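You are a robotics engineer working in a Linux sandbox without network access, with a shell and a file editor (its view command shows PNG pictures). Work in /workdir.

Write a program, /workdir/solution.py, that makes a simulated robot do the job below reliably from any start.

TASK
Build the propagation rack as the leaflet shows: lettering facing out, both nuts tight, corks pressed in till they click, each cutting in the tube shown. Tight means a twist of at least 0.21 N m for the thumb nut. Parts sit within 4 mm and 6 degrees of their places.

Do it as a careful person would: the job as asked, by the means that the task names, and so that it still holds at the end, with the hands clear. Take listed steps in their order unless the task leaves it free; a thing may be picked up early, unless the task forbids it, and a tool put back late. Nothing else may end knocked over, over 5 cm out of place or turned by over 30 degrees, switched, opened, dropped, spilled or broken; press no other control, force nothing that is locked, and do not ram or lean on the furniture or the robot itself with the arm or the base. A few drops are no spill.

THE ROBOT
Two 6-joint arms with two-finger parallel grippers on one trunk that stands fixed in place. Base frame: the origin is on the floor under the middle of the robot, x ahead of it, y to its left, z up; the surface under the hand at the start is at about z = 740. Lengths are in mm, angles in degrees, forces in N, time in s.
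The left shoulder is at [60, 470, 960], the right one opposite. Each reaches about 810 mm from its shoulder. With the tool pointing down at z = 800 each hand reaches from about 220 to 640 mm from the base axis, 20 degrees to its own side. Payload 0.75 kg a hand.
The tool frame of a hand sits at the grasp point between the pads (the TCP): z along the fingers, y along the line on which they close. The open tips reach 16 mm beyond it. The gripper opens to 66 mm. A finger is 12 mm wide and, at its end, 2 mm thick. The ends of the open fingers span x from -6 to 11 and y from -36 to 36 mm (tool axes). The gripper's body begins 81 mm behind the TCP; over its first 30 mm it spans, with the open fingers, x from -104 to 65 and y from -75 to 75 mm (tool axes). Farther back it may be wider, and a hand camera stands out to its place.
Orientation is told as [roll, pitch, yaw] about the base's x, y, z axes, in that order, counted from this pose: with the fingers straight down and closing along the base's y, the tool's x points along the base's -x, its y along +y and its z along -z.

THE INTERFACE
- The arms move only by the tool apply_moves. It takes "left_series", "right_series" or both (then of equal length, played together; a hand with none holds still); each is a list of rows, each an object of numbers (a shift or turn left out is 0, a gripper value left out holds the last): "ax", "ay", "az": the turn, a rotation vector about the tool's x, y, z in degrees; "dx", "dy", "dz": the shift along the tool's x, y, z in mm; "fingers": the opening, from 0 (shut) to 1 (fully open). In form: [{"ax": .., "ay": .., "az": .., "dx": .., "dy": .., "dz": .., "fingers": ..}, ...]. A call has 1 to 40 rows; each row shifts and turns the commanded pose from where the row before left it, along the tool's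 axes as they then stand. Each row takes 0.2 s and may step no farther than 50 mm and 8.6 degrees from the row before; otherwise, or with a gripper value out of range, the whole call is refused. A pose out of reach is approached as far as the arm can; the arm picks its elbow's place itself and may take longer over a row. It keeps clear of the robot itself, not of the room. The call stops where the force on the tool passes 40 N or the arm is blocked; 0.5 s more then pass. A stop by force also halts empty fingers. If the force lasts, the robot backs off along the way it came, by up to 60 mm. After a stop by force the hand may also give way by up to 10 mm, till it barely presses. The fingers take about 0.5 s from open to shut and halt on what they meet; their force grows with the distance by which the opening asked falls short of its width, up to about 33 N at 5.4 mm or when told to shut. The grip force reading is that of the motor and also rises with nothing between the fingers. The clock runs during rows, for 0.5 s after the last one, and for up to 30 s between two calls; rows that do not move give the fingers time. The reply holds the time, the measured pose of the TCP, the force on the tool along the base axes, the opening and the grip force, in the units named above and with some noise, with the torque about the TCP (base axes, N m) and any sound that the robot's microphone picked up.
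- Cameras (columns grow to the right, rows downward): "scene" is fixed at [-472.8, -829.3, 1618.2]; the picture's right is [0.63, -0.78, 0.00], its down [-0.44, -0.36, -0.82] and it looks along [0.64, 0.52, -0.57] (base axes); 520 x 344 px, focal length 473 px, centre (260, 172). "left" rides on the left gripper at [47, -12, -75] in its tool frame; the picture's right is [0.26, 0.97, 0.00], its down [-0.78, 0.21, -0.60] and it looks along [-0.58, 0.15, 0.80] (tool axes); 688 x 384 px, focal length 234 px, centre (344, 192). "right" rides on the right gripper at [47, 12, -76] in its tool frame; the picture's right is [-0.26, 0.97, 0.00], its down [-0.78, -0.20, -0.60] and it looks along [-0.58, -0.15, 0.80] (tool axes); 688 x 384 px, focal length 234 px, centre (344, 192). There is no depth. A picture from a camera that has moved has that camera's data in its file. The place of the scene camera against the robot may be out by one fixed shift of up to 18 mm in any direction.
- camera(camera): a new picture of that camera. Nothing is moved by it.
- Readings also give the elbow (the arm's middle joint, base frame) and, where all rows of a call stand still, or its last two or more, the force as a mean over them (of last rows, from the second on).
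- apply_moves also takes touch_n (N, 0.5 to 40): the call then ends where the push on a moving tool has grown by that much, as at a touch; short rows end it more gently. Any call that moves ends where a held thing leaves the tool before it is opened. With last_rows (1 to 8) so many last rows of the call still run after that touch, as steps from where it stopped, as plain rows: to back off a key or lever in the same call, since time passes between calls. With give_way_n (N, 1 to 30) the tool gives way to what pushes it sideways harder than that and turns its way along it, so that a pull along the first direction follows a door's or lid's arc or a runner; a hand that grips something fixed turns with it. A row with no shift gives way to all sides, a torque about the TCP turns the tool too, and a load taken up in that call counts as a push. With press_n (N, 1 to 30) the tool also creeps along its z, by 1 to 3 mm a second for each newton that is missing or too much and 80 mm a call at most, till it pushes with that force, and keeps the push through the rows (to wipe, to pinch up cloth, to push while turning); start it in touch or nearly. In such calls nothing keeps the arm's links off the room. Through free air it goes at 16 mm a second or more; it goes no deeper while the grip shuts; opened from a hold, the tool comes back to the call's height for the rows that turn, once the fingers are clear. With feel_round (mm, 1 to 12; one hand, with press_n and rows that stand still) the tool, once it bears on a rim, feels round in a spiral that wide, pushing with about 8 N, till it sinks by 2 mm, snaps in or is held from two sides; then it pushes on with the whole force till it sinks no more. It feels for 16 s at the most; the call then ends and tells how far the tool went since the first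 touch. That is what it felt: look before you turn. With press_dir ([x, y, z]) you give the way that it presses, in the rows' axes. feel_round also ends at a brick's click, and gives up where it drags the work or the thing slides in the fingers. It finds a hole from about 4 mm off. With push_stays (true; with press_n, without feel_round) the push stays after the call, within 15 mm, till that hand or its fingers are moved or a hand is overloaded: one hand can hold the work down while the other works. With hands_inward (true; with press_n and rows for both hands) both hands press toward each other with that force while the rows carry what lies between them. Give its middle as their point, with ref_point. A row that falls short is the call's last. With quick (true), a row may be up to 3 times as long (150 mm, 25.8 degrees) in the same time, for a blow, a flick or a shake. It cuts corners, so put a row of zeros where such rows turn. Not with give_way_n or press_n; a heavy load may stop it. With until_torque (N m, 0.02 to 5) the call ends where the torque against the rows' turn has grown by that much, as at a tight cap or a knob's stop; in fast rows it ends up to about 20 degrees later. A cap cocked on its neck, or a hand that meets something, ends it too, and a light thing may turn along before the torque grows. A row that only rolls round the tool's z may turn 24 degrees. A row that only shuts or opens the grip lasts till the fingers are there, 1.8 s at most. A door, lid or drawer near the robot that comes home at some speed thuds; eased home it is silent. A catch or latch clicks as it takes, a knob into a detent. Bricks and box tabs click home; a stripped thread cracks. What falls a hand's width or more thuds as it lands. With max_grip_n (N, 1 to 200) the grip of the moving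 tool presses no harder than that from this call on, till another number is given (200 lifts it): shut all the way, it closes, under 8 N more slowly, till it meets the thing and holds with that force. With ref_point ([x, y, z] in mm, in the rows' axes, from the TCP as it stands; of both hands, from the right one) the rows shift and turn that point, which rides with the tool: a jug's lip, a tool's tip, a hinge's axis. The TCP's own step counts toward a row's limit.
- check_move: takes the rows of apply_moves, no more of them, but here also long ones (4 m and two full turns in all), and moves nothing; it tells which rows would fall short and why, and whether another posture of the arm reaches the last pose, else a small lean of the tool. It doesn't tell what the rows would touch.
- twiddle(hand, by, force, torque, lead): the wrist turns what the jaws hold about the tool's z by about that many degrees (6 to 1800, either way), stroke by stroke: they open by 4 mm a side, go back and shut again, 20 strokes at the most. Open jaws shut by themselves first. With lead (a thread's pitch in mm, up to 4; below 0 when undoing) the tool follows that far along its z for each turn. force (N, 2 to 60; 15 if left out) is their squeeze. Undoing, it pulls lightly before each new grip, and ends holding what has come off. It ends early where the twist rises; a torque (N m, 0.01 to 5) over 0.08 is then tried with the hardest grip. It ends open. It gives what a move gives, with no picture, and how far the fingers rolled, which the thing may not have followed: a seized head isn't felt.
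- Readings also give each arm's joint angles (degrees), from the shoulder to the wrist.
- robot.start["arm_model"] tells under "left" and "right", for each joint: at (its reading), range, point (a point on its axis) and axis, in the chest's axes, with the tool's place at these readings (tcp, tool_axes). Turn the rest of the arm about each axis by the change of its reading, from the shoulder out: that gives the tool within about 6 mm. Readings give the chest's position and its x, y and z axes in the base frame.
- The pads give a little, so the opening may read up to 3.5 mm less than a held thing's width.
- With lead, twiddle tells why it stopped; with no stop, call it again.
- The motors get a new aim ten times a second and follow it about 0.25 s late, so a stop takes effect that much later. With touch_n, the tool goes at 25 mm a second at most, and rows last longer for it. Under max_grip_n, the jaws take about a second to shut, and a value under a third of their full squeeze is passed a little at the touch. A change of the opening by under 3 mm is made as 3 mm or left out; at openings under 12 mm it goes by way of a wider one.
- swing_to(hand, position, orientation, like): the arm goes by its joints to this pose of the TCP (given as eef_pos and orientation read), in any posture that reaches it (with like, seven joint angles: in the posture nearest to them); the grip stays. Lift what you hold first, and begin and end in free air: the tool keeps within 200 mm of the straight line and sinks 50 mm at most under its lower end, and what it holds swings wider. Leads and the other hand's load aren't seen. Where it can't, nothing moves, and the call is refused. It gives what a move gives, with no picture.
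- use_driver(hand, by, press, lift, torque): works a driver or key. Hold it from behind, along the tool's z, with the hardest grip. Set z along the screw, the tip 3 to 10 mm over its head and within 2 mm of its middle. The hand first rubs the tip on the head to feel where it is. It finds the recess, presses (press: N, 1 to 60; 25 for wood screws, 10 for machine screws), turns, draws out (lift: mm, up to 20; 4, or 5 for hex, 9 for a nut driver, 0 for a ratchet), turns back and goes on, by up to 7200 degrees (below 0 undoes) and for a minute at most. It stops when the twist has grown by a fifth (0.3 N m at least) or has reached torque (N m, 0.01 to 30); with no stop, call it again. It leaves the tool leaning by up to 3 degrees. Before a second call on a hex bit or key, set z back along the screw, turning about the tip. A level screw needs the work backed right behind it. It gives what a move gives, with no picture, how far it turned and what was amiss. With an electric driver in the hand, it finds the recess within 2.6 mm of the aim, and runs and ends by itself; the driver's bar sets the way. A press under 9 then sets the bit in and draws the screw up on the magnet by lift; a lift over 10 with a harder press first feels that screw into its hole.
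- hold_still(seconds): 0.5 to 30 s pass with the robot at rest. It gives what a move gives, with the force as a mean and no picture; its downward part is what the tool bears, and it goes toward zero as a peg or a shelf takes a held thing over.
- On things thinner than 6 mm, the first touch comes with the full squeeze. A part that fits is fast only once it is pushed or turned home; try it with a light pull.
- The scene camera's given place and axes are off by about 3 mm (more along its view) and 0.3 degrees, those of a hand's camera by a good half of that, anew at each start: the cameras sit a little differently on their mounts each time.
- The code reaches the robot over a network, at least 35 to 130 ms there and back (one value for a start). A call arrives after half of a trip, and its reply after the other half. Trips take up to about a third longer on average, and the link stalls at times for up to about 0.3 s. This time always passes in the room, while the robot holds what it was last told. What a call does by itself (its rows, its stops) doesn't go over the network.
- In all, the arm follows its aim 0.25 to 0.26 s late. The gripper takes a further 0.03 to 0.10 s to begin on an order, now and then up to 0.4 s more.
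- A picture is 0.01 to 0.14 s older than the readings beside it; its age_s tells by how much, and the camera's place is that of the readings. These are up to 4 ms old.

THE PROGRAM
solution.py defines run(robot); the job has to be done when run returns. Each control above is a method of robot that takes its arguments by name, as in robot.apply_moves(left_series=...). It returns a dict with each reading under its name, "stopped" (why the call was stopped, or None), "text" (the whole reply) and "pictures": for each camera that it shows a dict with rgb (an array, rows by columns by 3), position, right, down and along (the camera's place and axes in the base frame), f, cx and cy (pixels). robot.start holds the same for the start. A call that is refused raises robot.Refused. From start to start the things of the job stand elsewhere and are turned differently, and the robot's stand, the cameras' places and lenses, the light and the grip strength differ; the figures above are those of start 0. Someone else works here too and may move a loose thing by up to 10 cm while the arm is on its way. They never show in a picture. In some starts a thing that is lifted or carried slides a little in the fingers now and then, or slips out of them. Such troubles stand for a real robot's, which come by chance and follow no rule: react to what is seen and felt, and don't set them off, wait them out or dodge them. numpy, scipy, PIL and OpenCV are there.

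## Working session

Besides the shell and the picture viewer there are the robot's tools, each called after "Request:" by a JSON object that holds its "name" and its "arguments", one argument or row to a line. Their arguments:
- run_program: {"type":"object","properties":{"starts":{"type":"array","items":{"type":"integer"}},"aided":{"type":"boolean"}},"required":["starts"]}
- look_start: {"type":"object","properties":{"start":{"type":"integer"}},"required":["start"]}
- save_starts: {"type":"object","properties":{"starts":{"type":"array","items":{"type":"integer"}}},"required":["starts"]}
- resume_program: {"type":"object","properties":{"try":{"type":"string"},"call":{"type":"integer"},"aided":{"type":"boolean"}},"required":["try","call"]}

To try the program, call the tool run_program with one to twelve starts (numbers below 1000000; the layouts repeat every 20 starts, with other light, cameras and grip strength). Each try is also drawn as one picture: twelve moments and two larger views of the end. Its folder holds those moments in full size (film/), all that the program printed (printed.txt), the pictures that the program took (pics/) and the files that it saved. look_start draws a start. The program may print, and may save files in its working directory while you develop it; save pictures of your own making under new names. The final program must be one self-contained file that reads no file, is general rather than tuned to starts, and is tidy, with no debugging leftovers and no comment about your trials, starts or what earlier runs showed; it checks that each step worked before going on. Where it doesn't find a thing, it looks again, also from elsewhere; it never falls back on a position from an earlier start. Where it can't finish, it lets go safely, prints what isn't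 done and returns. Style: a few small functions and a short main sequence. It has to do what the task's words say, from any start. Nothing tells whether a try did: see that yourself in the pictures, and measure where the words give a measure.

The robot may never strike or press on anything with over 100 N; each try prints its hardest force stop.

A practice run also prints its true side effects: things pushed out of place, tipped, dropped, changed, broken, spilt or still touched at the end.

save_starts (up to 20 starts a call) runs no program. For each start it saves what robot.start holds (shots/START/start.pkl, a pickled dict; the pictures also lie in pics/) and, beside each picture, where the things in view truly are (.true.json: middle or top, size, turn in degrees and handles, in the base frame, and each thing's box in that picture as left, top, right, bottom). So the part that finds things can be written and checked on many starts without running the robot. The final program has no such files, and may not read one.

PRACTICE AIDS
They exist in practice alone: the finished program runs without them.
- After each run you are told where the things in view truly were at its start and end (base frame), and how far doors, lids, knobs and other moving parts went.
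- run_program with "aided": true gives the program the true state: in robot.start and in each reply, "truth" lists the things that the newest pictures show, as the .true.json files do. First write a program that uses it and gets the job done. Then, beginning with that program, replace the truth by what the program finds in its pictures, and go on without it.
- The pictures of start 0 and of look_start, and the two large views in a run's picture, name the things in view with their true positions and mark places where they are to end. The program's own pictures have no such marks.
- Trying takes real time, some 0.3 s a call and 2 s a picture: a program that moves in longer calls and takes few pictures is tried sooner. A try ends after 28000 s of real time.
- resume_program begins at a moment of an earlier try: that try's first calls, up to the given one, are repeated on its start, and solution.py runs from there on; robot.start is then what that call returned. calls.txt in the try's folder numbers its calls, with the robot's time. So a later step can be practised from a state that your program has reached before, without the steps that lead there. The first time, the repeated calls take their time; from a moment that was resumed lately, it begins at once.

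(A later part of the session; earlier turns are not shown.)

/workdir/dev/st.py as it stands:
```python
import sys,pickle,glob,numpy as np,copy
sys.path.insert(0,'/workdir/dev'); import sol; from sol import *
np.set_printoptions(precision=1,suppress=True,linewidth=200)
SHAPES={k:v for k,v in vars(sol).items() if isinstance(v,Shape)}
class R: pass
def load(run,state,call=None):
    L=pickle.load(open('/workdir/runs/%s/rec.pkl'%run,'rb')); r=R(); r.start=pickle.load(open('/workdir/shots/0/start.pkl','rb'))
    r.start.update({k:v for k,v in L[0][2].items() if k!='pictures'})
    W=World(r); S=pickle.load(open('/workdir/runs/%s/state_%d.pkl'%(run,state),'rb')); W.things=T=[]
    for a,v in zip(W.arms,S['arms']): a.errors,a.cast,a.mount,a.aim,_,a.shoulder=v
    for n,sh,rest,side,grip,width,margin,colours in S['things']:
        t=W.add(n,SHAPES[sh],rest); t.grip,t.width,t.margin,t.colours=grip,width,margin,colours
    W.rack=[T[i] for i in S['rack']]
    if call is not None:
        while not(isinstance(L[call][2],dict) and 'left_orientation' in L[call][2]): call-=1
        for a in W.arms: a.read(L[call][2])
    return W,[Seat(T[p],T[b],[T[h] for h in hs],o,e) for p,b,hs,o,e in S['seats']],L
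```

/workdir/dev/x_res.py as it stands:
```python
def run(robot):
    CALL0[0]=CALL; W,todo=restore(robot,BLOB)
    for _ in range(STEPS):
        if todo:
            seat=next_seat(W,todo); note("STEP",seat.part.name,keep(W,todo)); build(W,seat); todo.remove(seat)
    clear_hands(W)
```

```bash
cd /workdir; sed -n 1015,1200p solution.py; ls shots | head; ls shots/0 shots/0/pics; cat dev/t_yaw.py dev/t_yaw2.py dev/t_end2.py
```

```text
# ---------------------------------------------------------------- finding the things

TABLE_AREA = np.array([[150.0, -760.0], [790.0, 640.0]])
LIES_FLAT = {BASE: (0, 26.5), RAIL: (12, 12), PARTS_TRAY: (8.7, 8.7), PLANT_TRAY: (8.3, 8.3)}  # top face: z, height
ENOUGH = {BASE: .36, RAIL: .42, PARTS_TRAY: .23, PLANT_TRAY: .23, PLATE: .35, UPRIGHT: .38, NUT: .38, STOPPER: .38,
          TUBE: .25, CUTTING: .36}    # the least match of a thing that is where it is expected
CLEARLY = 0.25     # so much more leaves no doubt


def votes(shots, tone, points):
    """For each point of a grid, the share of the pictures that show this tone there."""
    flat = np.ascontiguousarray(points, np.float32).reshape(-1, points.shape[-2], 3)
    tally = np.zeros(flat.shape[:2] + (2,), np.float32)
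    for shot in shots:
        lens = np.array([[shot.f, 0, shot.centre[0] + .5], [0, shot.f, shot.centre[1] + .5], [0, 0, 1]])
        u, v, depth = cv2.split(cv2.transform(flat, lens @ inv(shot.pose)[:3]))
        depth = np.maximum(depth, 1)
        nearness = np.minimum(250 / depth, 1)[..., None] ** 2
        tally += cv2.remap(shot.layers(tone), u / depth, v / depth, cv2.INTER_LINEAR) * nearness
    return (tally[..., 0] / (tally[..., 1] + 50)).reshape(points.shape[:-1])


def probes(shape):
    """Points of a shape that should show its tone, and points around it that should not."""
    if shape is BASE:
        rims = shape.edges[~shape.edges[:, 3].any(1)][::2]
        inward = unit(np.cross(Z, rims[:, 1]))
        return rims[:, 0] + 3 * inward, rims[:, 0] - 7 * inward
    points = RANDOM.uniform(shape.skin.min(0) - 11, shape.skin.max(0) + 11, (9000, 3))
    if shape in LIES_FLAT:
        points[:, 2] = LIES_FLAT[shape][0] - 2
    depth = distances(shape.solids[:1 if shape is CUTTING else 2], points).min(1)
    return points[(depth < -1) & (depth > -12)][:70], points[(depth > 5) & (depth < 11)][:80]


def guess(shape, volume, origin):
    """The pose that best puts the shape where the votes are."""
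    core, shell = probes(shape)
    flat, centre = shape in LIES_FLAT, core.mean(0)
    smooth = ndimage.gaussian_filter(volume, 0.6)

    def scores(poses):
        cells = ((put(poses, np.vstack([core, shell])) - origin) / 3).round().astype(int)
        found = smooth[tuple(np.moveaxis(cells.clip(0, np.array(smooth.shape) - 1), -1, 0))]
        found *= flat | (cells[..., 2] >= 0)
        return found[..., :len(core)].mean(-1) - found[..., len(core):].mean(-1)

    def shaken(poses, reach, angle):
        turns = RANDOM.normal(0, angle, poses.shape[:-2] + (3,)) * [not flat, not flat, 1]
        change = np.tile(np.eye(4), poses.shape[:-2] + (1, 1))
        matrices = Rotation.from_rotvec(turns.reshape(-1, 3), degrees=True).as_matrix()
        change[..., :3, :3] = matrices.reshape(turns.shape + (3,))
        change[..., :3, 3] = RANDOM.normal(0, reach, turns.shape) * [1, 1, not flat]
        return poses @ shift(*centre) @ change @ shift(*-centre)

    count, patches = 12000, ndimage.label(volume >= 0.45 * volume.max())[0]
    chance = 1 / (np.bincount(patches.ravel())[patches[patches > 0]] + np.ptp(core, axis=0).max() * 8)
    spots = RANDOM.choice(np.argwhere(patches) * 3 + origin, count, p=chance / chance.sum())
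    poses = spin(2, RANDOM.uniform(0, 360, count))
    if not flat:
        lean = np.where(RANDOM.random(count) < 0.8, RANDOM.normal(90, 15, count), RANDOM.uniform(0, 180, count))
        poses = poses @ spin(0, lean) @ spin(2, RANDOM.uniform(0, 360, count))
    poses[:, :3, 3] = spots - np.einsum("nij,nj->ni", poses[:, :3, :3], RANDOM.choice(core, count))
    poses = poses[np.argsort(-np.concatenate([scores(some) for some in np.split(poses, 12)]))[:50]]
    for reach in (8, 6, 4, 3, 2, 1.5, 1, 1, .6):
        tries = shaken(np.repeat(poses[:, None], 30, 1), reach, np.degrees(reach / np.ptp(core, axis=0).max() * 1.5))
        tries[:, 0] = poses
        poses = tries[np.arange(len(poses)), scores(tries).argmax(1)]
    if flat:
        poses[:, 2, 3] = TABLE + LIES_FLAT[shape][1] - LIES_FLAT[shape][0]
    return poses[scores(poses).argmax()]


def squared(pose, shape):
    """The pose, tipped about the shape's middle till its most upright axis is plumb."""
    up, middle = pose[2, :3], shape.skin.mean(0)
    axis = np.eye(3)[abs(up).argmax()] * np.sign(up[abs(up).argmax()])
    turn = unit(np.cross(axis, up)) * np.degrees(np.arccos(min(axis @ up, 1)))
    return pose @ nudge(np.r_[middle, turn]) @ shift(*-middle)


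def height_over_ground(world, shape, poses):
    return gaps(carried(poses, shape.balls()), [thing for thing in world.but() if thing.shape in LIES_FLAT])


def dropped(world, shape, pose):
    """The pose, raised or lowered a little till the shape rests on what is under it."""
    poses = np.array([shift(z=z) @ pose for z in range(-12, 13)])
    free = height_over_ground(world, shape, poses) > -0.5
    return poses[free.argmax()] if free.any() else pose


def leafy(poses, shots):
    """How well the pictures show the stem's ends and brown node, the leaf and its stalk, for each pose of a cutting."""
    leaf = np.max([votes(shots, tone, put(poses, LEAF)).mean(1) for tone in (GREEN, PINK, PURPLE)], 0)
    green, not_green = [votes(shots, STEM, put(poses, np.outer(heights, Z))).sum(1) / 4 for heights in
                        ([5, 9, 128, 131, 144, 147, 160, 164], [-6, -2, 136, 137, 138, 139, 171, 175])]
    sunk = TABLE - put(poses, CUTTING.skin)[..., 2].min(1)
    return votes(shots, STEM, put(poses, STALK)).mean(1) + leaf + green - not_green - ramp(sunk, 4, 20)


def flipped(pose, z):
    """The pose, turned end for end about this point of its axis."""
    return pose @ shift(z=z) @ spin(0, 180) @ shift(z=-z)


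def by_leaf(pose, shots, reach, bias=0.0):
    """The pose of a cutting, slid along its stem, turned about it and end for end as suits the pictures best."""
    poses = np.vstack([way @ shift(z=z) @ spin(2, np.arange(0, 360, 6))
                       for way in (pose, flipped(pose, 85)) for z in range(-reach, reach + 1, 3)])
    return poses[(leafy(poses, shots) + bias * poses[:, :3, 2] @ pose[:3, 2]).argmax()]


def roll_of(cutting, shots):
    """By how much a cutting has rolled about its round stem, where its leaf leaves no doubt of it."""
    angles = np.arange(-60, 61, 3)
    return angles[(leafy(cutting.pose @ spin(2, angles), shots) + 0.5 * (angles == 0)).argmax()]


def variants(world, thing, pose, shots):
    """The poses that look much like this one from afar."""
    shape = thing.shape
    if shape in (PARTS_TRAY, PLANT_TRAY):
        return list(pose @ spin(2, np.arange(0, 360, 90)))
    if shape is BASE:
        return [pose @ shift(x, 12) @ spin(2, angle) @ shift(y=-12) for x in (0, -60, 60) for angle in (0, 180)]
    if shape in (NUT, STOPPER):
        middle = shape.skin.mean(0)
        axes = [Z, -Z, Z + pose[:3, 2] * np.sign(pose[2, 2])] + list(ring(1, 0.45)) + list(ring(1, 0))
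        return [dropped(world, shape, frame(put(pose, middle), axis) @ shift(*-middle)) for axis in axes]
    if shape is CUTTING:
        for reach in (60, 30):
            pose = by_leaf(best_fit(world, thing, [pose], shots).pose, shots, reach)
        return [pose]
    if shape is UPRIGHT:
        ends = [pose @ shift(z=z) for z in (0, -6, 6)] + [flipped(pose, z) for z in (21, 24, 27, 30)]
        return ends + [squared(end, shape) for end in ends]
    return [pose, squared(pose, shape)]


def clear_views(shots, points, count):
    """The pictures that show the most of these points from nearest."""
    def worth(shot):
        pixels = shot.pixels(points)
        inside = shot.inside(pixels)
        cells = pixels[inside].astype(int) // 8
        return ((1 - shot.covered[cells[:, 1], cells[:, 0]]) / norm(points[inside] - shot.eye, axis=1)).sum()
    return sorted(shots, key=worth, reverse=True)[:count]


def play_of(shape, pose, loose):
    """The pivot and the spread for a shape that lies or stands near this pose."""
    plumb = shape in (NUT, STOPPER) and abs(pose[2, 2]) > 0.999
    lean = 0.3 if plumb else np.degrees(3.7 / np.ptp(shape.skin, axis=0).max()) * loose
    spread = ([2.5 * loose, 2.5 * loose, 1.5, .3, .3, 1.2 * loose] if shape in LIES_FLAT
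              else [2 * loose] * 3 + [lean, lean, 3 * loose * (shape in (PLATE, UPRIGHT, CUTTING))])
    return pose @ shift(z=shape.skin[:, 2].mean()), spread


def best_fit(world, thing, poses, shots, jolts=0):
    """Fits the thing from each of these poses, till one leaves no doubt, and refines the best after some jolts."""
    def fitted(pose, loose):
        pivot, spread = play_of(thing.shape, pose, loose)
        views = clear_views(shots, put(pose, thing.shape.skin[::3]), 7)
        fit = Fit(thing.shape, pose, views, spread, world.but(thing), pivot)
        if thing.shape in (NUT, STOPPER):     # taken the wrong way up, it fits best where it is sunk into the ground
            fit.match -= 0.25 * ramp(height_over_ground(world, thing.shape, fit.pose), -2, -4)
        if thing.shape is UPRIGHT:     # it fits well into the rail, which is as wide and of the same wood
            fit.match -= 0.25 * ramp(gaps(carried(fit.pose, np.array([[0, 0, 30, 8]])), world.but(thing)), -5, -9)
        return fit

    fits = []
    for pose in poses:
        fits.append(fitted(pose, 1.3))
        if thing.shape in (NUT, STOPPER) and fits[-1].match > 0.7:
            break
    best = max(fits, key=lambda fit: fit.match + 0.08 * (tilt(fit.pose) < 2))
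    for jolt in RANDOM.normal(0, [4, 4, 4, 10, 10, 12], (jolts, 6)):
        best = max(best, fitted(best.pose @ shift(z=30) @ nudge(jolt) @ shift(z=-30), 2), key=lambda fit: fit.match)
    best = fitted(by_band(world, thing, best.pose, shots), 0.6)
    sunk = TABLE - put(best.pose, thing.shape.skin[:100])[:, 2].min()
    best.pose = shift(z=max(sunk, 0) * (thing.shape not in LIES_FLAT)) @ best.pose
    rests = gaps(carried(best.pose, thing.shape.balls()), world.but(thing, *world.of(LEAFLET))) < 9
    best.margin = best.match * ramp(best.seen, 10, 60) * rests - ENOUGH[thing.shape]
0
1
10
11
12
13
14
15
16
17
shots/0:
pics
start.pkl

shots/0/pics:
000_left.json
000_left.png
000_left.true.json
000_right.json
000_right.png
000_right.true.json
000_scene.json
000_scene.png
000_scene.true.json
"""t_yaw.py FILES: the turn of a cutting about its stem by leaf and stalk, in the hand and on the rack."""
from st import *
import replay,os,time
sol.note=sol.snap=lambda *a:None
A=np.arange(-60,61,2)
for f in sys.argv[1:]:
    a,k,seat=replay.case(f); W=a[0]
    try:
        if 'on_rack' in f: t,shots=a[1].part,a[3]; see_on_rack(*a,**k)
        elif 'confirm' in f: t,shots=a[1:3]; confirm(*a)
        else: t,shots=a[1:3]; see_in_hand(*a,**k)
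    except Trouble as e: pass
    poses=t.pose@spin(2,A); s=leafy(poses,shots); st=votes(shots,STEM,put(poses,STALK)).mean(1)
    def top(s): w=np.maximum(s-s.max()+.15,0); return '%4.0f (%.2f)'%(w@A/w.sum(),s.max()-np.median(s))
    print(f.split('cases/')[1].replace('_start','/').replace('see_in_hand_','').replace('see_on_rack_install','rack').replace('-cutting.pkl','').ljust(34),top(s),top(st),flush=True)
"""t_yaw2.py FILES: best turn of a cutting about its stem at the grip, and its gain."""
from st import *
import replay,os,time
sol.note=sol.snap=lambda *a:None
A=np.arange(-60,61,3)
for f in sys.argv[1:]:
    a,k,seat=replay.case(f); W=a[0]; t,shots=a[1:3]
    try: confirm(*a)
    except Trouble as e: continue
    s=leafy(t.pose@spin(2,A),shots)
    print(f.split('cases/')[1].replace('_start','/').replace('-cutting.pkl','').ljust(34),'held' if t.arm else 'rest',A[s.argmax()],'%.2f'%(s.max()-s[20]),flush=True)
"""t_end2.py: the cuttings' poses from the recorded close views, and the end-for-end lead in the hand."""
from st import *
import replay,os,time
sol.note=lambda *a:None
def lead(pose,shots,reach):
    out=[]
    for way in(pose,flipped(pose,85)):
        poses=np.vstack([way@shift(z=z)@spin(2,np.arange(0,360,6)) for z in range(-reach,reach+1,3)]); out.append(leafy(poses,shots).max())
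    return out
if sys.argv[1]=='c':
  for f in sorted(glob.glob('/workdir/cases/*/*closer*cutting.pkl')):
    (W,t,shots),_,_=replay.case(f); last=t.pose; t.pose=None; t0=time.time()
    fit=best_fit(W,t,variants(W,t,last,shots),shots)
    if fit.match<.25: continue
    a,b=lead(fit.pose,shots,30)
    print(f[15:].replace('_start','/').replace('closer_','').replace('-cutting.pkl','').ljust(22),'%.2f  %.2f %.2f'%(fit.match,a,b),step_between(last,fit.pose).round(),'%.1fs'%(time.time()-t0),flush=True)
else:
  for f in sorted(glob.glob('/workdir/cases/*/*see_in_hand*cutting.pkl'))[::-1]:
    a,k,seat=replay.case(f); W,t,shots=a[:3]; t0=time.time()
    try: see_in_hand(*a,**k)
    except Trouble as e: pass
    x,y=lead(t.pose,shots,15)
    print(f[15:].replace('_start','/').replace('see_in_hand_','').replace('-cutting.pkl','').ljust(34),len(shots),'%.2f %.2f %.2f'%(x,y,y-x),flush=True)
```

```bash
cd /workdir; python3 -c "
import json
d=json.load(open('shots/0/pics/000_scene.true.json'))
print(type(d))
for t in (d if isinstance(d,list) else d.get('things',d)):
    if 'cutting' in str(t) or 'cork' in str(t) or 'nut' in str(t) or 'base' in str(t): print(t)
"; cat dev/res.sh; cat dev/o.sh; cat dev/build.py; cat dev/rec.py | head -120
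```

```text
<class 'dict'>
{'name': 'rack base', 'centre': [401.0, -90.0, 753.0], 'size': [340.0, 100.0, 27.0], 'yaw': -86.0, 'tilt': 0, 'foot_top_z': [740.0, 767.0], 'box': [196, 162, 305, 219]}
{'name': 'green cutting', 'centre': [426.0, -437.0, 845.0], 'size': [43.0, 78.0, 196.0], 'yaw': -90.0, 'tilt': 3, 'foot_top_z': [745.0, 945.0], 'box': [348, 170, 372, 230]}
{'name': 'pink cutting', 'centre': [425.0, -325.0, 845.0], 'size': [43.0, 78.0, 196.0], 'yaw': -90.0, 'tilt': 3, 'foot_top_z': [745.0, 945.0], 'box': [311, 156, 333, 213]}
{'name': 'white cutting', 'centre': [426.0, -493.0, 845.0], 'size': [43.0, 78.0, 196.0], 'yaw': -90.0, 'tilt': 3, 'foot_top_z': [745.0, 945.0], 'box': [367, 179, 394, 239]}
{'name': 'purple cutting', 'centre': [425.0, -381.0, 845.0], 'size': [43.0, 78.0, 196.0], 'yaw': -90.0, 'tilt': 3, 'foot_top_z': [745.0, 945.0], 'box': [329, 163, 352, 221]}
{'name': 'thumb nut', 'centre': [388.0, 263.0, 757.0], 'size': [30.0, 30.0, 16.0], 'yaw': -88.0, 'tilt': 0, 'foot_top_z': [749.0, 765.0], 'box': [161, 148, 170, 156]}
{'name': 'thumb nut', 'centre': [268.0, 181.0, 757.0], 'size': [30.0, 30.0, 16.0], 'yaw': -69.0, 'tilt': 0, 'foot_top_z': [749.0, 765.0], 'box': [149, 173, 160, 181]}
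{'name': 'bored cork', 'centre': [335.0, 336.0, 760.0], 'size': [30.0, 29.0, 22.0], 'yaw': -90.0, 'tilt': 0, 'foot_top_z': [749.0, 771.0], 'box': [134, 146, 144, 155]}
#!/bin/bash
# res.sh RUN STATE [STEPS]: builds a resume from that state; prints the call number
cd /workdir; R=$(ls -d runs/$1*); C=$(grep -a "^STEP.* state $2 call" $R/out.txt | sed 's/.* call \([0-9]*\).*/\1/')
python3 dev/blob.py $R/state_$2.pkl; echo "CALL=$C; STEPS=${3:-99}" >> dev/x_blob.py; python3 dev/build.py dev/x_blob.py dev/x_res.py; echo $R call $C
#!/bin/bash
# o.sh run : condensed log
grep -v "^     \|^    stop\|together\|~~~" /workdir/runs/$1/out.txt | awk '/^    turn/{t=t" "$3; n++; next} n{if(!/^stroke/) print "   turns",substr(t,length(t)-40); n=0; t=""} /^stroke/{s++; sl=$0; next} s{print "  ",s,"strokes, last",sl; s=0} /^   push/{l=$0; next} l{print l; l=""} {print}' | cut -c1-${2:-250}
"""build.py [dev-script...|-]: joins src/*.py into solution.py. With arguments: recorder + scripts appended. Without: note()/snap() lines stripped."""
import glob,sys,os,re
os.chdir('/workdir')
text=''.join(open(f).read().rstrip()+'\n\n\n' for f in sorted(glob.glob('src/*.py'))).rstrip()+'\n'
open('dev/sol.py','w').write(text+'\ndef note(*a): pass\ndef snap(*a): pass\n')
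if len(sys.argv)>1:
    text+='\n\n'+open('dev/rec.py').read()
    for f in sys.argv[1:]:
        if f!='-': text+='\n'+open(f).read()
    text+='\nrun=recorded(run)\n'
else:
    text=re.sub(r'(?m)^\s*(note|snap)\(.*\n','',text)
open('solution.py','w').write(text)
print(text.count('\n'),'lines')
import pickle,time as _time,traceback,os,sys
np.set_printoptions(precision=2,suppress=True,linewidth=190)
cv2.setNumThreads(1)
def say(*a):
    with open('out.txt','a') as f: print(*a,file=f)
class Recorder:
    def __init__(s,robot):
        s._r=robot; s.start=robot.start; s.Refused=robot.Refused; s.log=[('start',{},s.slim(robot.start))]; s.calls=0
    def slim(s,r):
        return {k:({c:{a:b for a,b in p.items() if a!='rgb'} for c,p in v.items()} if k=='pictures' else v) for k,v in r.items()}
    def __getattr__(s,name):
        f=getattr(s._r,name)
        def call(**k):
            s.calls+=1
            try: r=f(**k)
            except s.Refused as e:
                s.log.append((name,k,str(e))); say('REFUSED',name,str(e)[:300]); raise
            s.log.append((name,k,s.slim(r))); return r
        return call
def recorded(run):
    def outer(robot):
        global REC
        REC=Recorder(robot); t=_time.process_time()
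        try: run(REC)
        except BaseException:
            say(traceback.format_exc()); print(traceback.format_exc()[-600:])
        finally:
            say('cpu',round(_time.process_time()-t,1),'calls',REC.calls); pickle.dump(REC.log,open('rec.pkl','wb'))
    return outer
def overlay(shot,things,at,mm,px=330):
    r=min(mm*shot.f/norm(at-shot.eye)*1.2,340); s=px/2/r; x,y=shot.pixels(at)
    M=np.array([[s,0,px/2-s*x],[0,s,px/2-s*y]]); im=cv2.warpAffine(shot.rgb[:,:,::-1].copy(),M,(px,px),flags=cv2.INTER_CUBIC)
    im=(255*(im/max(np.percentile(im,99),1)).clip(0,1)**.65).astype('u1')
    for t in things:
        p=t.pose_in(shot); c=edge_clues(t.shape,p,p,shot,in_sight([o for o in things if o is not t],shot,t.shape),3)
        if c:
            for u,a in zip(c[4],c[5]):
                u=M@np.r_[u,1]; a=a[::-1]*[1,-1]*2
                if abs(u).max()<999: cv2.line(im,tuple(((u-a)*16).astype(int)),tuple(((u+a)*16).astype(int)),(255,255,0) if t.arm else (255,0,255),1,cv2.LINE_AA,4)
    return im[::-1,::-1]
SNAPS=[0]
def snap(tag,shots,things,at,mm=40):
    SNAPS[0]+=1; os.makedirs('snap',exist_ok=True)
    cv2.imwrite('snap/%03d_%s.png'%(SNAPS[0],tag.replace(' ','_')),np.hstack([overlay(s,things,at,mm) for s in shots]))
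import re
def txt(r): return '| '+' '.join(l for l in r['text'].split('\n') if not re.match(r'(left|right|chest|time)',l))[:330]+' t%.0f'%r['time']+''.join(' F%s'%np.array(r[k]) for k in r if 'mean force' in k)
def note(*a): say(*[np.round(x,2) if isinstance(x,(float,np.floating)) else txt(x) if isinstance(x,dict) else x for x in a])
SHAPES={k:v for k,v in globals().items() if isinstance(v,Shape)}
def keep(W,todo):
    name={v:k for k,v in SHAPES.items()}; I=W.things.index; tag=19-len(todo); t=[r['time'] for n,k,r in REC.log if isinstance(r,dict) and 'time' in r][-1]
    pickle.dump(dict(things=[(t.name,name[t.shape],t.rest,t.arm and t.arm.side,t.grip,t.width,t.margin,t.colours) for t in W.things],rack=[I(t) for t in W.rack],
        seats=[(I(s.part),I(s.base),[I(h) for h in s.hosts],s.offset,s.entries) for s in todo],
        arms=[(a.errors,a.cast,a.mount,a.aim,True,a.shoulder) for a in W.arms]),open('state_%s.pkl'%tag,'wb'))
    return 'state %d call %d t %.0f'%(tag,REC.calls+CALL0[0],t)
CALL0=[0]
def restore(robot,blob):
    import base64
    S=pickle.loads(base64.b64decode(blob)); robot.start=dict(robot.start); robot.start.setdefault('pictures',{})
    for s in('left','right'): robot.start['pictures'].setdefault(s,dict(position=[0,0,0],along=[0,0,1],right=[1,0,0]))
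    robot.start.setdefault('arm_model',{s:{'point':[0,[0,0,0]]} for s in('left','right')})
    W=World(robot); W.things=T=[]
    for a,v in zip(W.arms,S['arms']): a.errors,a.cast,a.mount,a.aim,a.sure_of_aim,a.shoulder=v; a.read(robot.start)
    for n,sh,rest,side,grip,width,margin,colours in S['things']:
        t=W.add(n,SHAPES[sh],rest); t.grip,t.width,t.margin,t.colours=grip,width,margin,colours
        if side: t.arm=W.arms[side=='right']; t.arm.held=t
    W.rack=[T[i] for i in S['rack']]
    return W,[Seat(T[p],T[b],[T[h] for h in hs],o,e) for p,b,hs,o,e in S['seats']]
```

View /workdir/start0/pics/000_scene.png

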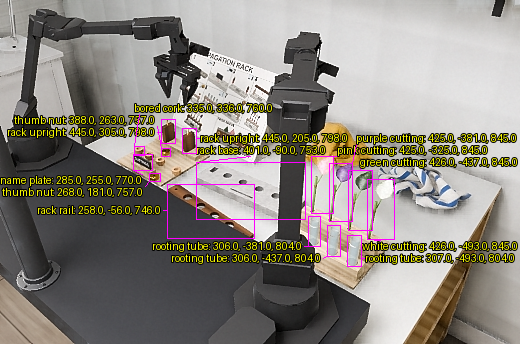

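```bash
cd /workdir; nproc; ls cases | tr '\n' ' '; echo; ls cases/*/*cutting.pkl | wc -l; ls cases/*/*on_rack*cutting.pkl | wc -l; cat dev/replay.py dev/st.py dev/x_res.py dev/blob.py; ls runs/053_start1000 | head -40; df -h /workdir | tail -1
```

```text
2
036_start201 036_start202 036_start204 036_start205 036_start208 036_start211 036_start213 036_start214 036_start215 036_start216 036_start217 036_start219 041_start416 045_start600 045_start601 045_start602 045_start603 045_start606 045_start610 045_start611 045_start613 045_start614 045_start617 045_start618 045_start619 049_start705 049_start715 051_start801 051_start808 051_start811 052_start816 052_start817 052_start911 053_start1000 053_start1002 053_start1005 053_start1007 053_start1008 053_start1011 053_start1017 
700
141
"""replay.py RUN... : re-runs a run's own solution against its recorded replies and dumps the cases met on the way."""
import sys,os,glob,pickle,io,types,cv2,numpy as np,time
def make_pickler(mod,f,files):
    shapes={id(v):k for k,v in vars(mod).items() if isinstance(v,mod.Shape)}
    class P(pickle.Pickler):
        def persistent_id(s,o):
            if id(o) in shapes: return ('shape',shapes[id(o)])
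            if isinstance(o,type) and o.__module__==mod.__name__: return ('class',o.__name__)
            if isinstance(o,(Robot,mod.Recorder)): return ('robot',)
            if isinstance(o,np.ndarray) and id(o) in files: return ('pic',files[id(o)][0])
        def reducer_override(s,o):
            if isinstance(o,(mod.Shot,mod.Arm,mod.World,mod.Thing,mod.Seat)):
                d=dict(o.__dict__)
                if 'maps' in d: d['maps']={}
                return (blank,(type(o).__name__,),d)
            return NotImplemented
    return P(f)
def blank(name):
    import sol
    return object.__new__(getattr(sol,name))
def case(f):
    import sol
    class U(pickle.Unpickler):
        def persistent_load(s,p):
            return getattr(sol,p[1]) if p[0] in('shape','class') else None if p[0]=='robot' else cv2.imread(p[1])[:,:,::-1].copy()
        def find_class(s,m,n): return blank if n=='blank' else super().find_class(m,n)
    return U(open(f,'rb')).load()
class Robot:
    class Refused(Exception): pass
    def __init__(s,run,files):
        s.log=pickle.load(open(run+'/rec.pkl','rb')); s.start=s.log[0][2]; s.i=0; s.n=0; s.reg=files; s.off=0
        s.files=sorted([f for f in glob.glob(run+'/pics/*.png') if not os.path.basename(f).startswith('000_')],key=lambda f:int(os.path.basename(f).split('_')[0]))
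    def __getattr__(s,name):
        def call(**k):
            s.i+=1; n,k0,r=s.log[s.i]
            if n!=name: raise SystemExit('diverged at %d: %s %s'%(s.i,n,name))
            if isinstance(r,str): raise s.Refused(r)
            if name=='camera':
                r=dict(r); r['pictures']={c:dict(p) for c,p in r['pictures'].items()}
                a=r['pictures'][k['camera']]['rgb']=cv2.imread(s.files[s.n])[:,:,::-1].copy(); s.reg[id(a)]=(s.files[s.n],a); s.n+=1
                while len(s.reg)>90: s.reg.pop(next(iter(s.reg)))
            return r
        return call
if __name__=='__main__':
    run='/workdir/runs/'+sys.argv[1]; out='/workdir/cases/'+sys.argv[1]; os.makedirs(out,exist_ok=True); os.chdir(out)
    mod=types.ModuleType('solx'); sys.modules['solx']=mod; exec(compile(open(run+'/solution.py').read(),'solx','exec'),vars(mod))
    files={}; R=Robot(run,files); mod.snap=lambda *a:None; mod.keep=lambda *a:''; mod.note=lambda *a:None
    def hook(name):
        f=getattr(mod,name)
        def g(*a,**k):
            fr=sys._getframe(1); t=[x for x in a if isinstance(x,(mod.Thing,mod.Seat))][0]; t=getattr(t,'part',t)
            with open('%04d_%s_%s_%s.pkl'%(R.i,name,fr.f_code.co_name,t.name.replace(' ','-')),'wb') as o: make_pickler(mod,o,files).dump((a,k,fr.f_locals.get('seat')))
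            return f(*a,**k)
        setattr(mod,name,g)
    for n in('see_in_hand','see_on_rack','confirm'): hook(n)
    f0=mod.look_at
    def look_at(*a):
        sh=f0(*a); fr=sys._getframe(1)
        if fr.f_code.co_name=='look_closer':
            with open('%04d_closer_%s.pkl'%(R.i,fr.f_locals['thing'].name.replace(' ','-')),'wb') as o: make_pickler(mod,o,files).dump(((a[0],fr.f_locals['thing'],sh),{},None))
        return sh
    mod.look_at=look_at
    t=time.time(); mod.run(R); os.remove('rec.pkl'); print(sys.argv[1],R.i,len(R.log)-1,round(time.time()-t),open('out.txt').read()[-200:])
import sys,pickle,glob,numpy as np,copy
sys.path.insert(0,'/workdir/dev'); import sol; from sol import *
np.set_printoptions(precision=1,suppress=True,linewidth=200)
SHAPES={k:v for k,v in vars(sol).items() if isinstance(v,Shape)}
class R: pass
def load(run,state,call=None):
    L=pickle.load(open('/workdir/runs/%s/rec.pkl'%run,'rb')); r=R(); r.start=pickle.load(open('/workdir/shots/0/start.pkl','rb'))
    r.start.update({k:v for k,v in L[0][2].items() if k!='pictures'})
    W=World(r); S=pickle.load(open('/workdir/runs/%s/state_%d.pkl'%(run,state),'rb')); W.things=T=[]
    for a,v in zip(W.arms,S['arms']): a.errors,a.cast,a.mount,a.aim,_,a.shoulder=v
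    for n,sh,rest,side,grip,width,margin,colours in S['things']:
        t=W.add(n,SHAPES[sh],rest); t.grip,t.width,t.margin,t.colours=grip,width,margin,colours
    W.rack=[T[i] for i in S['rack']]
    if call is not None:
        while not(isinstance(L[call][2],dict) and 'left_orientation' in L[call][2]): call-=1
        for a in W.arms: a.read(L[call][2])
    return W,[Seat(T[p],T[b],[T[h] for h in hs],o,e) for p,b,hs,o,e in S['seats']],L
def run(robot):
    CALL0[0]=CALL; W,todo=restore(robot,BLOB)
    for _ in range(STEPS):
        if todo:
            seat=next_seat(W,todo); note("STEP",seat.part.name,keep(W,todo)); build(W,seat); todo.remove(seat)
    clear_hands(W)
"""blob.py state.pkl -> dev/x_blob.py"""
import sys,base64
open('/workdir/dev/x_blob.py','w').write('BLOB=%r\n'%base64.b64encode(open(sys.argv[1],'rb').read()))
calls.txt
film
film.png
out.txt
pics
printed.txt
rec.pkl
snap
solution.py
state_1.pkl
state_10.pkl
state_11.pkl
state_12.pkl
state_13.pkl
state_14.pkl
state_15.pkl
state_16.pkl
state_17.pkl
state_18.pkl
state_2.pkl
state_3.pkl
state_4.pkl
state_5.pkl
state_6.pkl
state_7.pkl
state_8.pkl
state_9.pkl
/dev/vda        252G   17G   65G  21% /
```

```bash
cd /workdir; sed -n 330,640p solution.py
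```

```text
    wrist = fore @ shift(z=FOREARM) @ spin(2, q[..., 3]) @ spin(1, q[..., 4])
    return upper, fore, wrist @ shift(z=HAND_LENGTH) @ spin(2, q[..., 5])


def joint_angles(tool):
    """The joints that give this tool pose, seen from the shoulder; NaN if it is too far."""
    wrist = tool[..., :3, 3] - HAND_LENGTH * tool[..., :3, 2]
    upper, crank = norm(UPPER_ARM), np.arctan2(UPPER_ARM[0], UPPER_ARM[2])
    cos = ((wrist ** 2).sum(-1) - upper ** 2 - FOREARM ** 2) / (2 * upper * FOREARM)
    bend = np.arccos(np.where(abs(cos) <= 1, cos, np.nan))
    shoulder = (np.arctan2(norm(wrist[..., :2], axis=-1), wrist[..., 2]) - crank
                - np.arctan2(FOREARM * np.sin(bend), upper + FOREARM * cos))
    waist, shoulder, elbow = heading(wrist), np.degrees(shoulder), np.degrees(bend + crank)
    rest = spin(1, -shoulder - elbow) @ spin(2, -waist) @ tool
    return np.stack([waist, shoulder, elbow, heading(rest[..., :3, 2]), tilt(rest),
                     heading(rest[..., 2, :2] * [-1, 1])], -1)


def lead(q, way):
    """How far the joints' aims must lead, against gravity and friction, when they turn that way."""
    reach = norm(put(link_poses(q)[1], [0, 0, FOREARM])[:2]) / 600
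    fore, roll, bend = np.radians([q[1] + q[2], q[3], q[4]])
    sag = [0, -1.51 * reach, -.47, .6 * np.sin(fore) * np.sin(bend) * np.sin(roll),
           -.31 * (np.cos(fore) * np.sin(bend) + np.sin(fore) * np.cos(bend) * np.cos(roll)), 0]
    return sag + np.tanh(way / 0.25) * [.26, .87 * reach, .32, .08, .08, .2]


class Arm:
    """One arm.  Joint angles are as read; poses are true ones, by the calibration in `errors`."""

    def __init__(self, robot, side):
        self.robot, self.side = robot, side
        self.shoulder = shift(*robot.start["chest position"]) @ shift(*robot.start["arm_model"][side]["point"][1])
        self.errors = np.zeros((3, 6))    # of the shoulder's pose, the joints and the camera's pose
        self.read(robot.start)
        self.aim = self.read_pose
        picture = robot.start["pictures"][side]
        self.mount = inv(self.read_pose) @ frame(picture["position"], picture["along"], picture["right"])
        self.mount[:3, 3] = np.multiply(CAMERA_PLACE, [1, np.sign(self.shoulder[1, 3]), 1])
        self.other = self.held = None
        self.clicks = 0

    def read(self, reply):
        turn = Rotation.from_euler("xyz", reply[self.side + "_orientation"], degrees=True).as_rotvec(degrees=True)
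        self.read_pose = nudge(np.r_[reply[self.side + "_eef_pos"], turn]) @ spin(1, 180)
        self.q, self.posture = joint_angles(inv(self.shoulder) @ self.read_pose), reply[self.side + "_joint angles"]
        self.width, self.squeeze = reply[self.side + "_gripper_width"], reply[self.side + "_gripper_force"]
        self.force = np.array(reply[self.side + "_contact_force"])

    def order(self, control, **options):
        """Calls one of the robot's controls and keeps both arms' readings up to date."""
        reply = getattr(self.robot, control)(**options)
        self.read(reply)
        self.other.read(reply)
        self.clicks += any(sound in str(reply.get("heard")) for sound in ("snap", "click"))
        return reply

    def links(self, q):
        return [self.shoulder @ nudge(self.errors[0]) @ link for link in link_poses(q + self.errors[1])]

    def tool(self, q=None):
        return self.links(self.q if q is None else q)[2]

    def camera(self, q):
        return self.tool(q) @ self.mount @ nudge(self.errors[2])

    def solve(self, tool, slack=0):
        """The joints for these tool poses; NaN where they are out of range."""
        q = joint_angles(inv(self.shoulder @ nudge(self.errors[0])) @ tool) - self.errors[1]
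        return np.where(((q > JOINT_LOW - slack) & (q < JOINT_HIGH + slack)).all(-1, keepdims=True), q, np.nan)

    def reach(self, tool):
        q = self.solve(tool, 8)
        if np.isnan(q).any():
            raise Trouble("the %s arm cannot reach there" % self.side)
        return q

    def body(self, q, width=None, load=True):
        """The spheres that stand for the arm and what it holds."""
        upper, fore, tool = self.links(q)
        parts = [(upper, UPPER_BALLS), (fore, FORE_BALLS), (tool, hand_balls(self.width if width is None else width))]
        if self.held and load:
            parts.append((tool @ self.held.grip, self.held.shape.balls()))
        return np.concatenate([carried(pose, spheres) for pose, spheres in parts], -2)

    def rows_along(self, path):
        """The rows that lead the aim through these postures; a step that is too long for one row is split."""
        rows = []
        for goal in self.shoulder @ link_poses(np.array(path))[2]:
            whole = step_between(self.aim, goal)
            for parts in range(int(max(norm(whole[:3]) / 49, norm(whole[3:]) / 8.5)) + 1, 0, -1):
                step = step_between(self.aim, goal) / parts
                rows.append(dict(zip(("dx", "dy", "dz", "ax", "ay", "az"), step.tolist())))
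                self.aim = self.aim @ nudge(step)
        return rows

    def ease_to(self, aim):
        start = joint_angles(inv(self.shoulder) @ self.aim)
        self.move(self.rows_along(np.linspace(start, aim, int(abs(aim - start).max() * 1.3) + 4)[1:]) + [{}])

    def send(self, rows, **options):
        """Plays the rows; gives the last reply.  A row that falls short counts as a stop."""
        for first in range(0, len(rows), 40):
            reply = self.order("apply_moves", **{self.side + "_series": rows[first:first + 40]}, **options)
            reply["stopped"] = reply["stopped"] or next((reply[key] for key in reply if "out of reach" in key), None)
            if reply["stopped"]:
                self.aim = self.read_pose
                break
        return reply

    def move(self, rows):
        reply = self.send(rows)
        if reply["stopped"]:
            raise Trouble("the %s arm was stopped: %s" % (self.side, reply["stopped"]))
        return reply

    def settle(self, goal):
        """Makes a small move with an aim that is given outright, since rows let the aim drift."""
        aim = goal + lead(goal, goal - self.q)
        pose = self.shoulder @ link_poses(aim)[2]
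        angles = Rotation.from_matrix((pose @ spin(1, 180))[:3, :3]).as_euler("xyz", degrees=True)
        try:
            reply = self.order("swing_to", hand=self.side, position=pose[:3, 3].tolist(), orientation=angles.tolist(),
                               like=list(self.posture))
        except self.robot.Refused:
            return self.ease_to(aim)
        self.aim = self.read_pose if reply["stopped"] else pose

    def travel(self, *goals, pace=1.0):
        """Goes straight by the joints from goal to goal, starting and ending gently."""
        rows = []
        for before, goal in zip((self.q,) + goals, goals):
            start, end = joint_angles(inv(self.shoulder) @ self.aim), goal + lead(goal, goal - before)
            for count in itertools.count(2):
                share = np.linspace(0, 1, count + 1)
                path = start + np.outer((share + (1 - np.cos(np.pi * share)) / 2) / 2, end - start)
                poses = link_poses(path)[2]
                steps = inv(poses[:-1]) @ poses[1:]
                turns = Rotation.from_matrix(steps[:, :3, :3]).magnitude()
                if norm(steps[:, :3, 3], axis=1).max() < 48 * pace and np.degrees(turns.max()) < 8.3 * pace:
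                    break
            rows += self.rows_along(path[1:]) + [{}]
        self.move(rows + [{}])

    def glide(self, goal, stride=6.0):
        """Moves the tool along a straight line, as far as the arm can follow it."""
        step = step_between(self.tool(), goal)
        count = int(max(norm(step[:3]) / stride, norm(step[3:]) / 4)) + 1
        tools = self.tool() @ np.array([nudge(step * share) for share in np.linspace(0, 1, count + 1)[1:]])
        path = self.solve(tools, JOINT_SPARE)
        path = path[np.logical_and.accumulate(np.isfinite(path[:, 0]))]
        if len(path):
            aims = [q + lead(q, (q - before) * count) for before, q in zip([self.q, *path], path)]
            self.move(self.rows_along(aims) + [{}])

    def open_to(self, width):
        self.send([{"fingers": min(width / OPENING, 1.0)}, {}])

    def shut(self, force):
        self.send([{"fingers": 0.0}, {}, {}], max_grip_n=force)


class Approach:
    """Brings a tool to its goal along a line, step by step.  The large joints never turn back, since
    their friction would throw the tool aside: the wrist brings a point of the tool back to the line."""

    def __init__(self, arm, goal, line, point=(0, 0, 0), breadth=15.0):
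        self.arm, self.goal, self.line, self.point, self.breadth = arm, goal, line, point, breadth
        self.fix = np.zeros(6)      # a step about the wrist that makes up for what has been seen to go amiss
        arm.settle(arm.reach(shift(*-self.left() * line) @ goal))

    def left(self):
        return (put(self.goal, self.point) - put(self.arm.tool(), self.point)) @ self.line

    def aim_for(self, tool, source):
        """The joints' aims that bring the tool to this pose, coming along the line from near the source."""
        wrist = shift(*put(tool, [0, 0, -HAND_LENGTH]))
        fix = wrist @ nudge(self.fix) @ inv(wrist)
        q, back = self.arm.reach(fix @ tool), step_between(fix @ tool, shift(*-12 * self.line) @ fix @ source)
        return q + lead(q, 10 * (q - self.arm.reach(fix @ tool @ nudge(back / 10))))

    def step(self, left, gain=0.5, in_touch=False, wander=0.0):
        """Goes to this distance from the goal and learns from where the tool ends."""
        arm, line, tool = self.arm, self.line, shift(*-left * self.line) @ self.goal
        arm.ease_to(self.aim_for(tool, tool))
        miss = put(arm.tool(), self.point) - put(tool, self.point)
        twist = np.radians(tool[:3, :3] @ step_between(tool, arm.tool())[3:]) @ line
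        across, lever = np.eye(3) - np.outer(line, line), tool[:3, :3] @ np.add(self.point, [0, 0, HAND_LENGTH])
        effect = np.vstack([across @ np.cross(np.eye(3), lever).T, self.breadth * line, 30 * across])
        wanted = np.r_[RANDOM.normal(0, wander, 4) - np.r_[across @ miss, self.breadth * twist], 0, 0, 0]
        turn = np.linalg.lstsq(effect, wanted, rcond=None)[0]
        sunk = (np.cross(turn, lever) + miss * (not in_touch)) @ line
        self.fix += gain * np.r_[-sunk * line, np.degrees(turn)]

    def push(self, force, until=lambda: False):
        """Leans on what the tool touches, harder and harder up to this force, and eases off again."""
        arm, start = self.arm, self.left()
        touch = self.aim_for(*[shift(*-start * self.line) @ self.goal] * 2)
        for depth in np.arange(4, 4 * force, 3.5):
            self.step(start - depth, 0.6, True)
            if until() or -arm.force @ self.line > force or norm(arm.force) > 36 or self.left() < start - 8:
                break
        arm.ease_to(touch)

    def through(self, *stops, force=np.inf):
        """Goes from stop to stop, unless something is in the way or resists so hard; tells whether it got there."""
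        pushes = []
        for left in stops:
            self.step(left)
            pushes.append(-self.arm.force @ self.line)
            if self.left() > left + 8 or pushes[-1] > min(pushes) + force:
                return False
        return True


# ---------------------------------------------------------------- pictures and calibration

def ramp(value, none, full):
    return np.clip((value - none) / (full - none), 0, 1)


# How well a colour suits each material, from its redness, yellowness and lightness (all logarithms).
TONES = {
    GREY: lambda r, y, l: ramp(abs(r) + abs(y), .2, .1) * ramp(l, -.9, -.5),
    PINE: lambda r, y, l: ramp(r + y, .06, .14) * ramp(r - .45 * y, .1, .06) * ramp(r, 0, .03) * ramp(y, 1.1, .8),
    WALNUT: lambda r, y, l: ramp(r - .3 * y, .1, .16) * ramp(l, -.25, -.45) * ramp(y, .03, .12) * ramp(y, 1.3, 1),
    BRASS: lambda r, y, l: ramp(y - 2 * r, .1, .45) * ramp(r, .05, .13),
    CORK: lambda r, y, l: ramp(r - .22 * y + .11 * l, .06, .1) * ramp(y - .6 * r, -.02, .03) * ramp(l - r, -1.4, -1.1),
    STEM: lambda r, y, l: ramp(r - .07 * y, 0, -.07) * ramp(y, .15, .35),
    BLACK: lambda r, y, l: ramp(l, -.55, -.85) * ramp(abs(r) + abs(y), .8, .5),
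    GLASS: lambda r, y, l: ramp(r, .15, .05) * ramp(l, -1.4, -.9),
    SHADE: lambda r, y, l: ramp(l, -.25, -.5) * ramp(abs(r) + abs(y), .3, .15),
    GREEN: lambda r, y, l: ramp(r - .3 * y, -.02, -.08) * ramp(y, .8, .6) * ramp(y, 0, .06) * ramp(l, -.3, -.6),
    PINK: lambda r, y, l: ramp(r, .08, .16) * ramp(y - .5 * r, .04, -.02) * ramp(y, -.2, -.1) * ramp(l, -.75, -.45),
    WHITE: lambda r, y, l: ramp(abs(r) + abs(y), .25, .12) * ramp(l, -.7, -.4),
    PURPLE: lambda r, y, l: (ramp(r - .5 * y, .05, .14) * ramp(r, 0, .06) * ramp(y, .3, .15)
                             * ramp(l + 2 * y, -.3, -.55))}


class Shot:
    """A picture from a hand's camera, with the state of both arms when it was taken."""

    def __init__(self, arm):
        arm.order("hold_still", seconds=0.5)
        picture = arm.robot.camera(camera=arm.side)["pictures"][arm.side]
        self.arm, self.rgb = arm, np.asarray(picture["rgb"], np.uint8)
        self.f, self.centre = picture["f"], np.array([picture["cx"], picture["cy"]]) - 0.5
        self.size, self.maps = np.array(self.rgb.shape[1::-1]), {}
        self.q, self.hands = arm.q, {hand: (hand.q, hand.width) for hand in (arm, arm.other)}
        self.locate()
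        grid = np.stack(np.meshgrid(np.arange(4, self.size[0], 8), np.arange(4, self.size[1], 8)), -1) - 0.5
        far = put(self.pose, 600 * self.rays(grid.reshape(-1, 2)))
        self.covered = hidden(self.blockers, self.eye, far, 1.0).reshape(grid.shape[:2]).astype(np.float32)
        free = self.free()[::4, ::4]
        self.white = np.percentile(self.rgb[::4, ::4][free | ~free.any()].mean(1), 85)

    @property
    def eye(self):
        return self.pose[:3, 3]

    def level(self, tone, colours):
        red, green, blue = np.moveaxis(np.log(colours / self.arm.cast + np.float32(8)), -1, 0)
        return TONES[tone](red - green, green - blue, (red + green + blue) / 3 - float(np.log(self.white + 8)))

    def layers(self, tone):
        """Two maps in bytes: where this tone is seen, and where anything is."""
        if tone not in self.maps:
            level = self.level(tone, cv2.blur(self.rgb, (2, 2)))
            self.maps = {tone: np.uint8(255 * self.free()[..., None] * np.dstack([level, np.ones_like(level)]))}
        return self.maps[tone]

    def locate(self):
        self.pose = self.arm.camera(self.q)
        self.blockers = [solid for arm, (q, width) in self.hands.items()
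                         for solid in placed(hand_solids(width), arm.tool(q))]

    def pixels(self, points):
        seen = (points - self.eye) @ self.pose[:3, :3]
        return seen[..., :2] / np.maximum(seen[..., 2:], 1e-3) * self.f + self.centre

    def colours(self, points):
        columns, rows = self.pixels(points).round().astype(int).clip(0, self.size - 1).T
        return self.rgb[rows, columns]

    def inside(self, pixels, margin=3):
        return ((pixels > margin) & (pixels < self.size - 1 - margin)).all(-1)

    def rays(self, pixels):
        """Directions in the camera's own axes."""
        return unit(np.concatenate([(pixels - self.centre) / self.f, np.ones_like(pixels[..., :1])], -1))

    def free(self):
        """The mask of all that no hand covers."""
        return cv2.resize(self.covered, tuple(self.size)) < 0.2


def balance_white(arm, shots):
    """Most bright things in the room are grey; their colour is this camera's cast."""
    colours = np.vstack([shot.rgb[shot.free()][::23] for shot in shots if shot.arm is arm]) + 1.0
    colours = colours[colours.mean(1) > np.percentile(colours.mean(1), 35)]
    arm.cast = np.median(colours / colours.mean(1)[:, None], 0).astype(np.float32)


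def improve(residuals, values, spread, scale):
    """One robust Gauss-Newton step for values that are known to be about 0 +- spread."""
    errors = residuals(values)
    slopes = np.zeros((len(errors), len(values)))
    for i in np.flatnonzero(spread):
        slopes[:, i] = (residuals(values + 1e-3 * spread[i] * (np.arange(len(values)) == i)) - errors) * 1e3
    weighted = slopes.T / (1 + (errors / scale) ** 2) ** 2 / scale ** 2
    normal = weighted @ slopes + np.eye(len(values))
```

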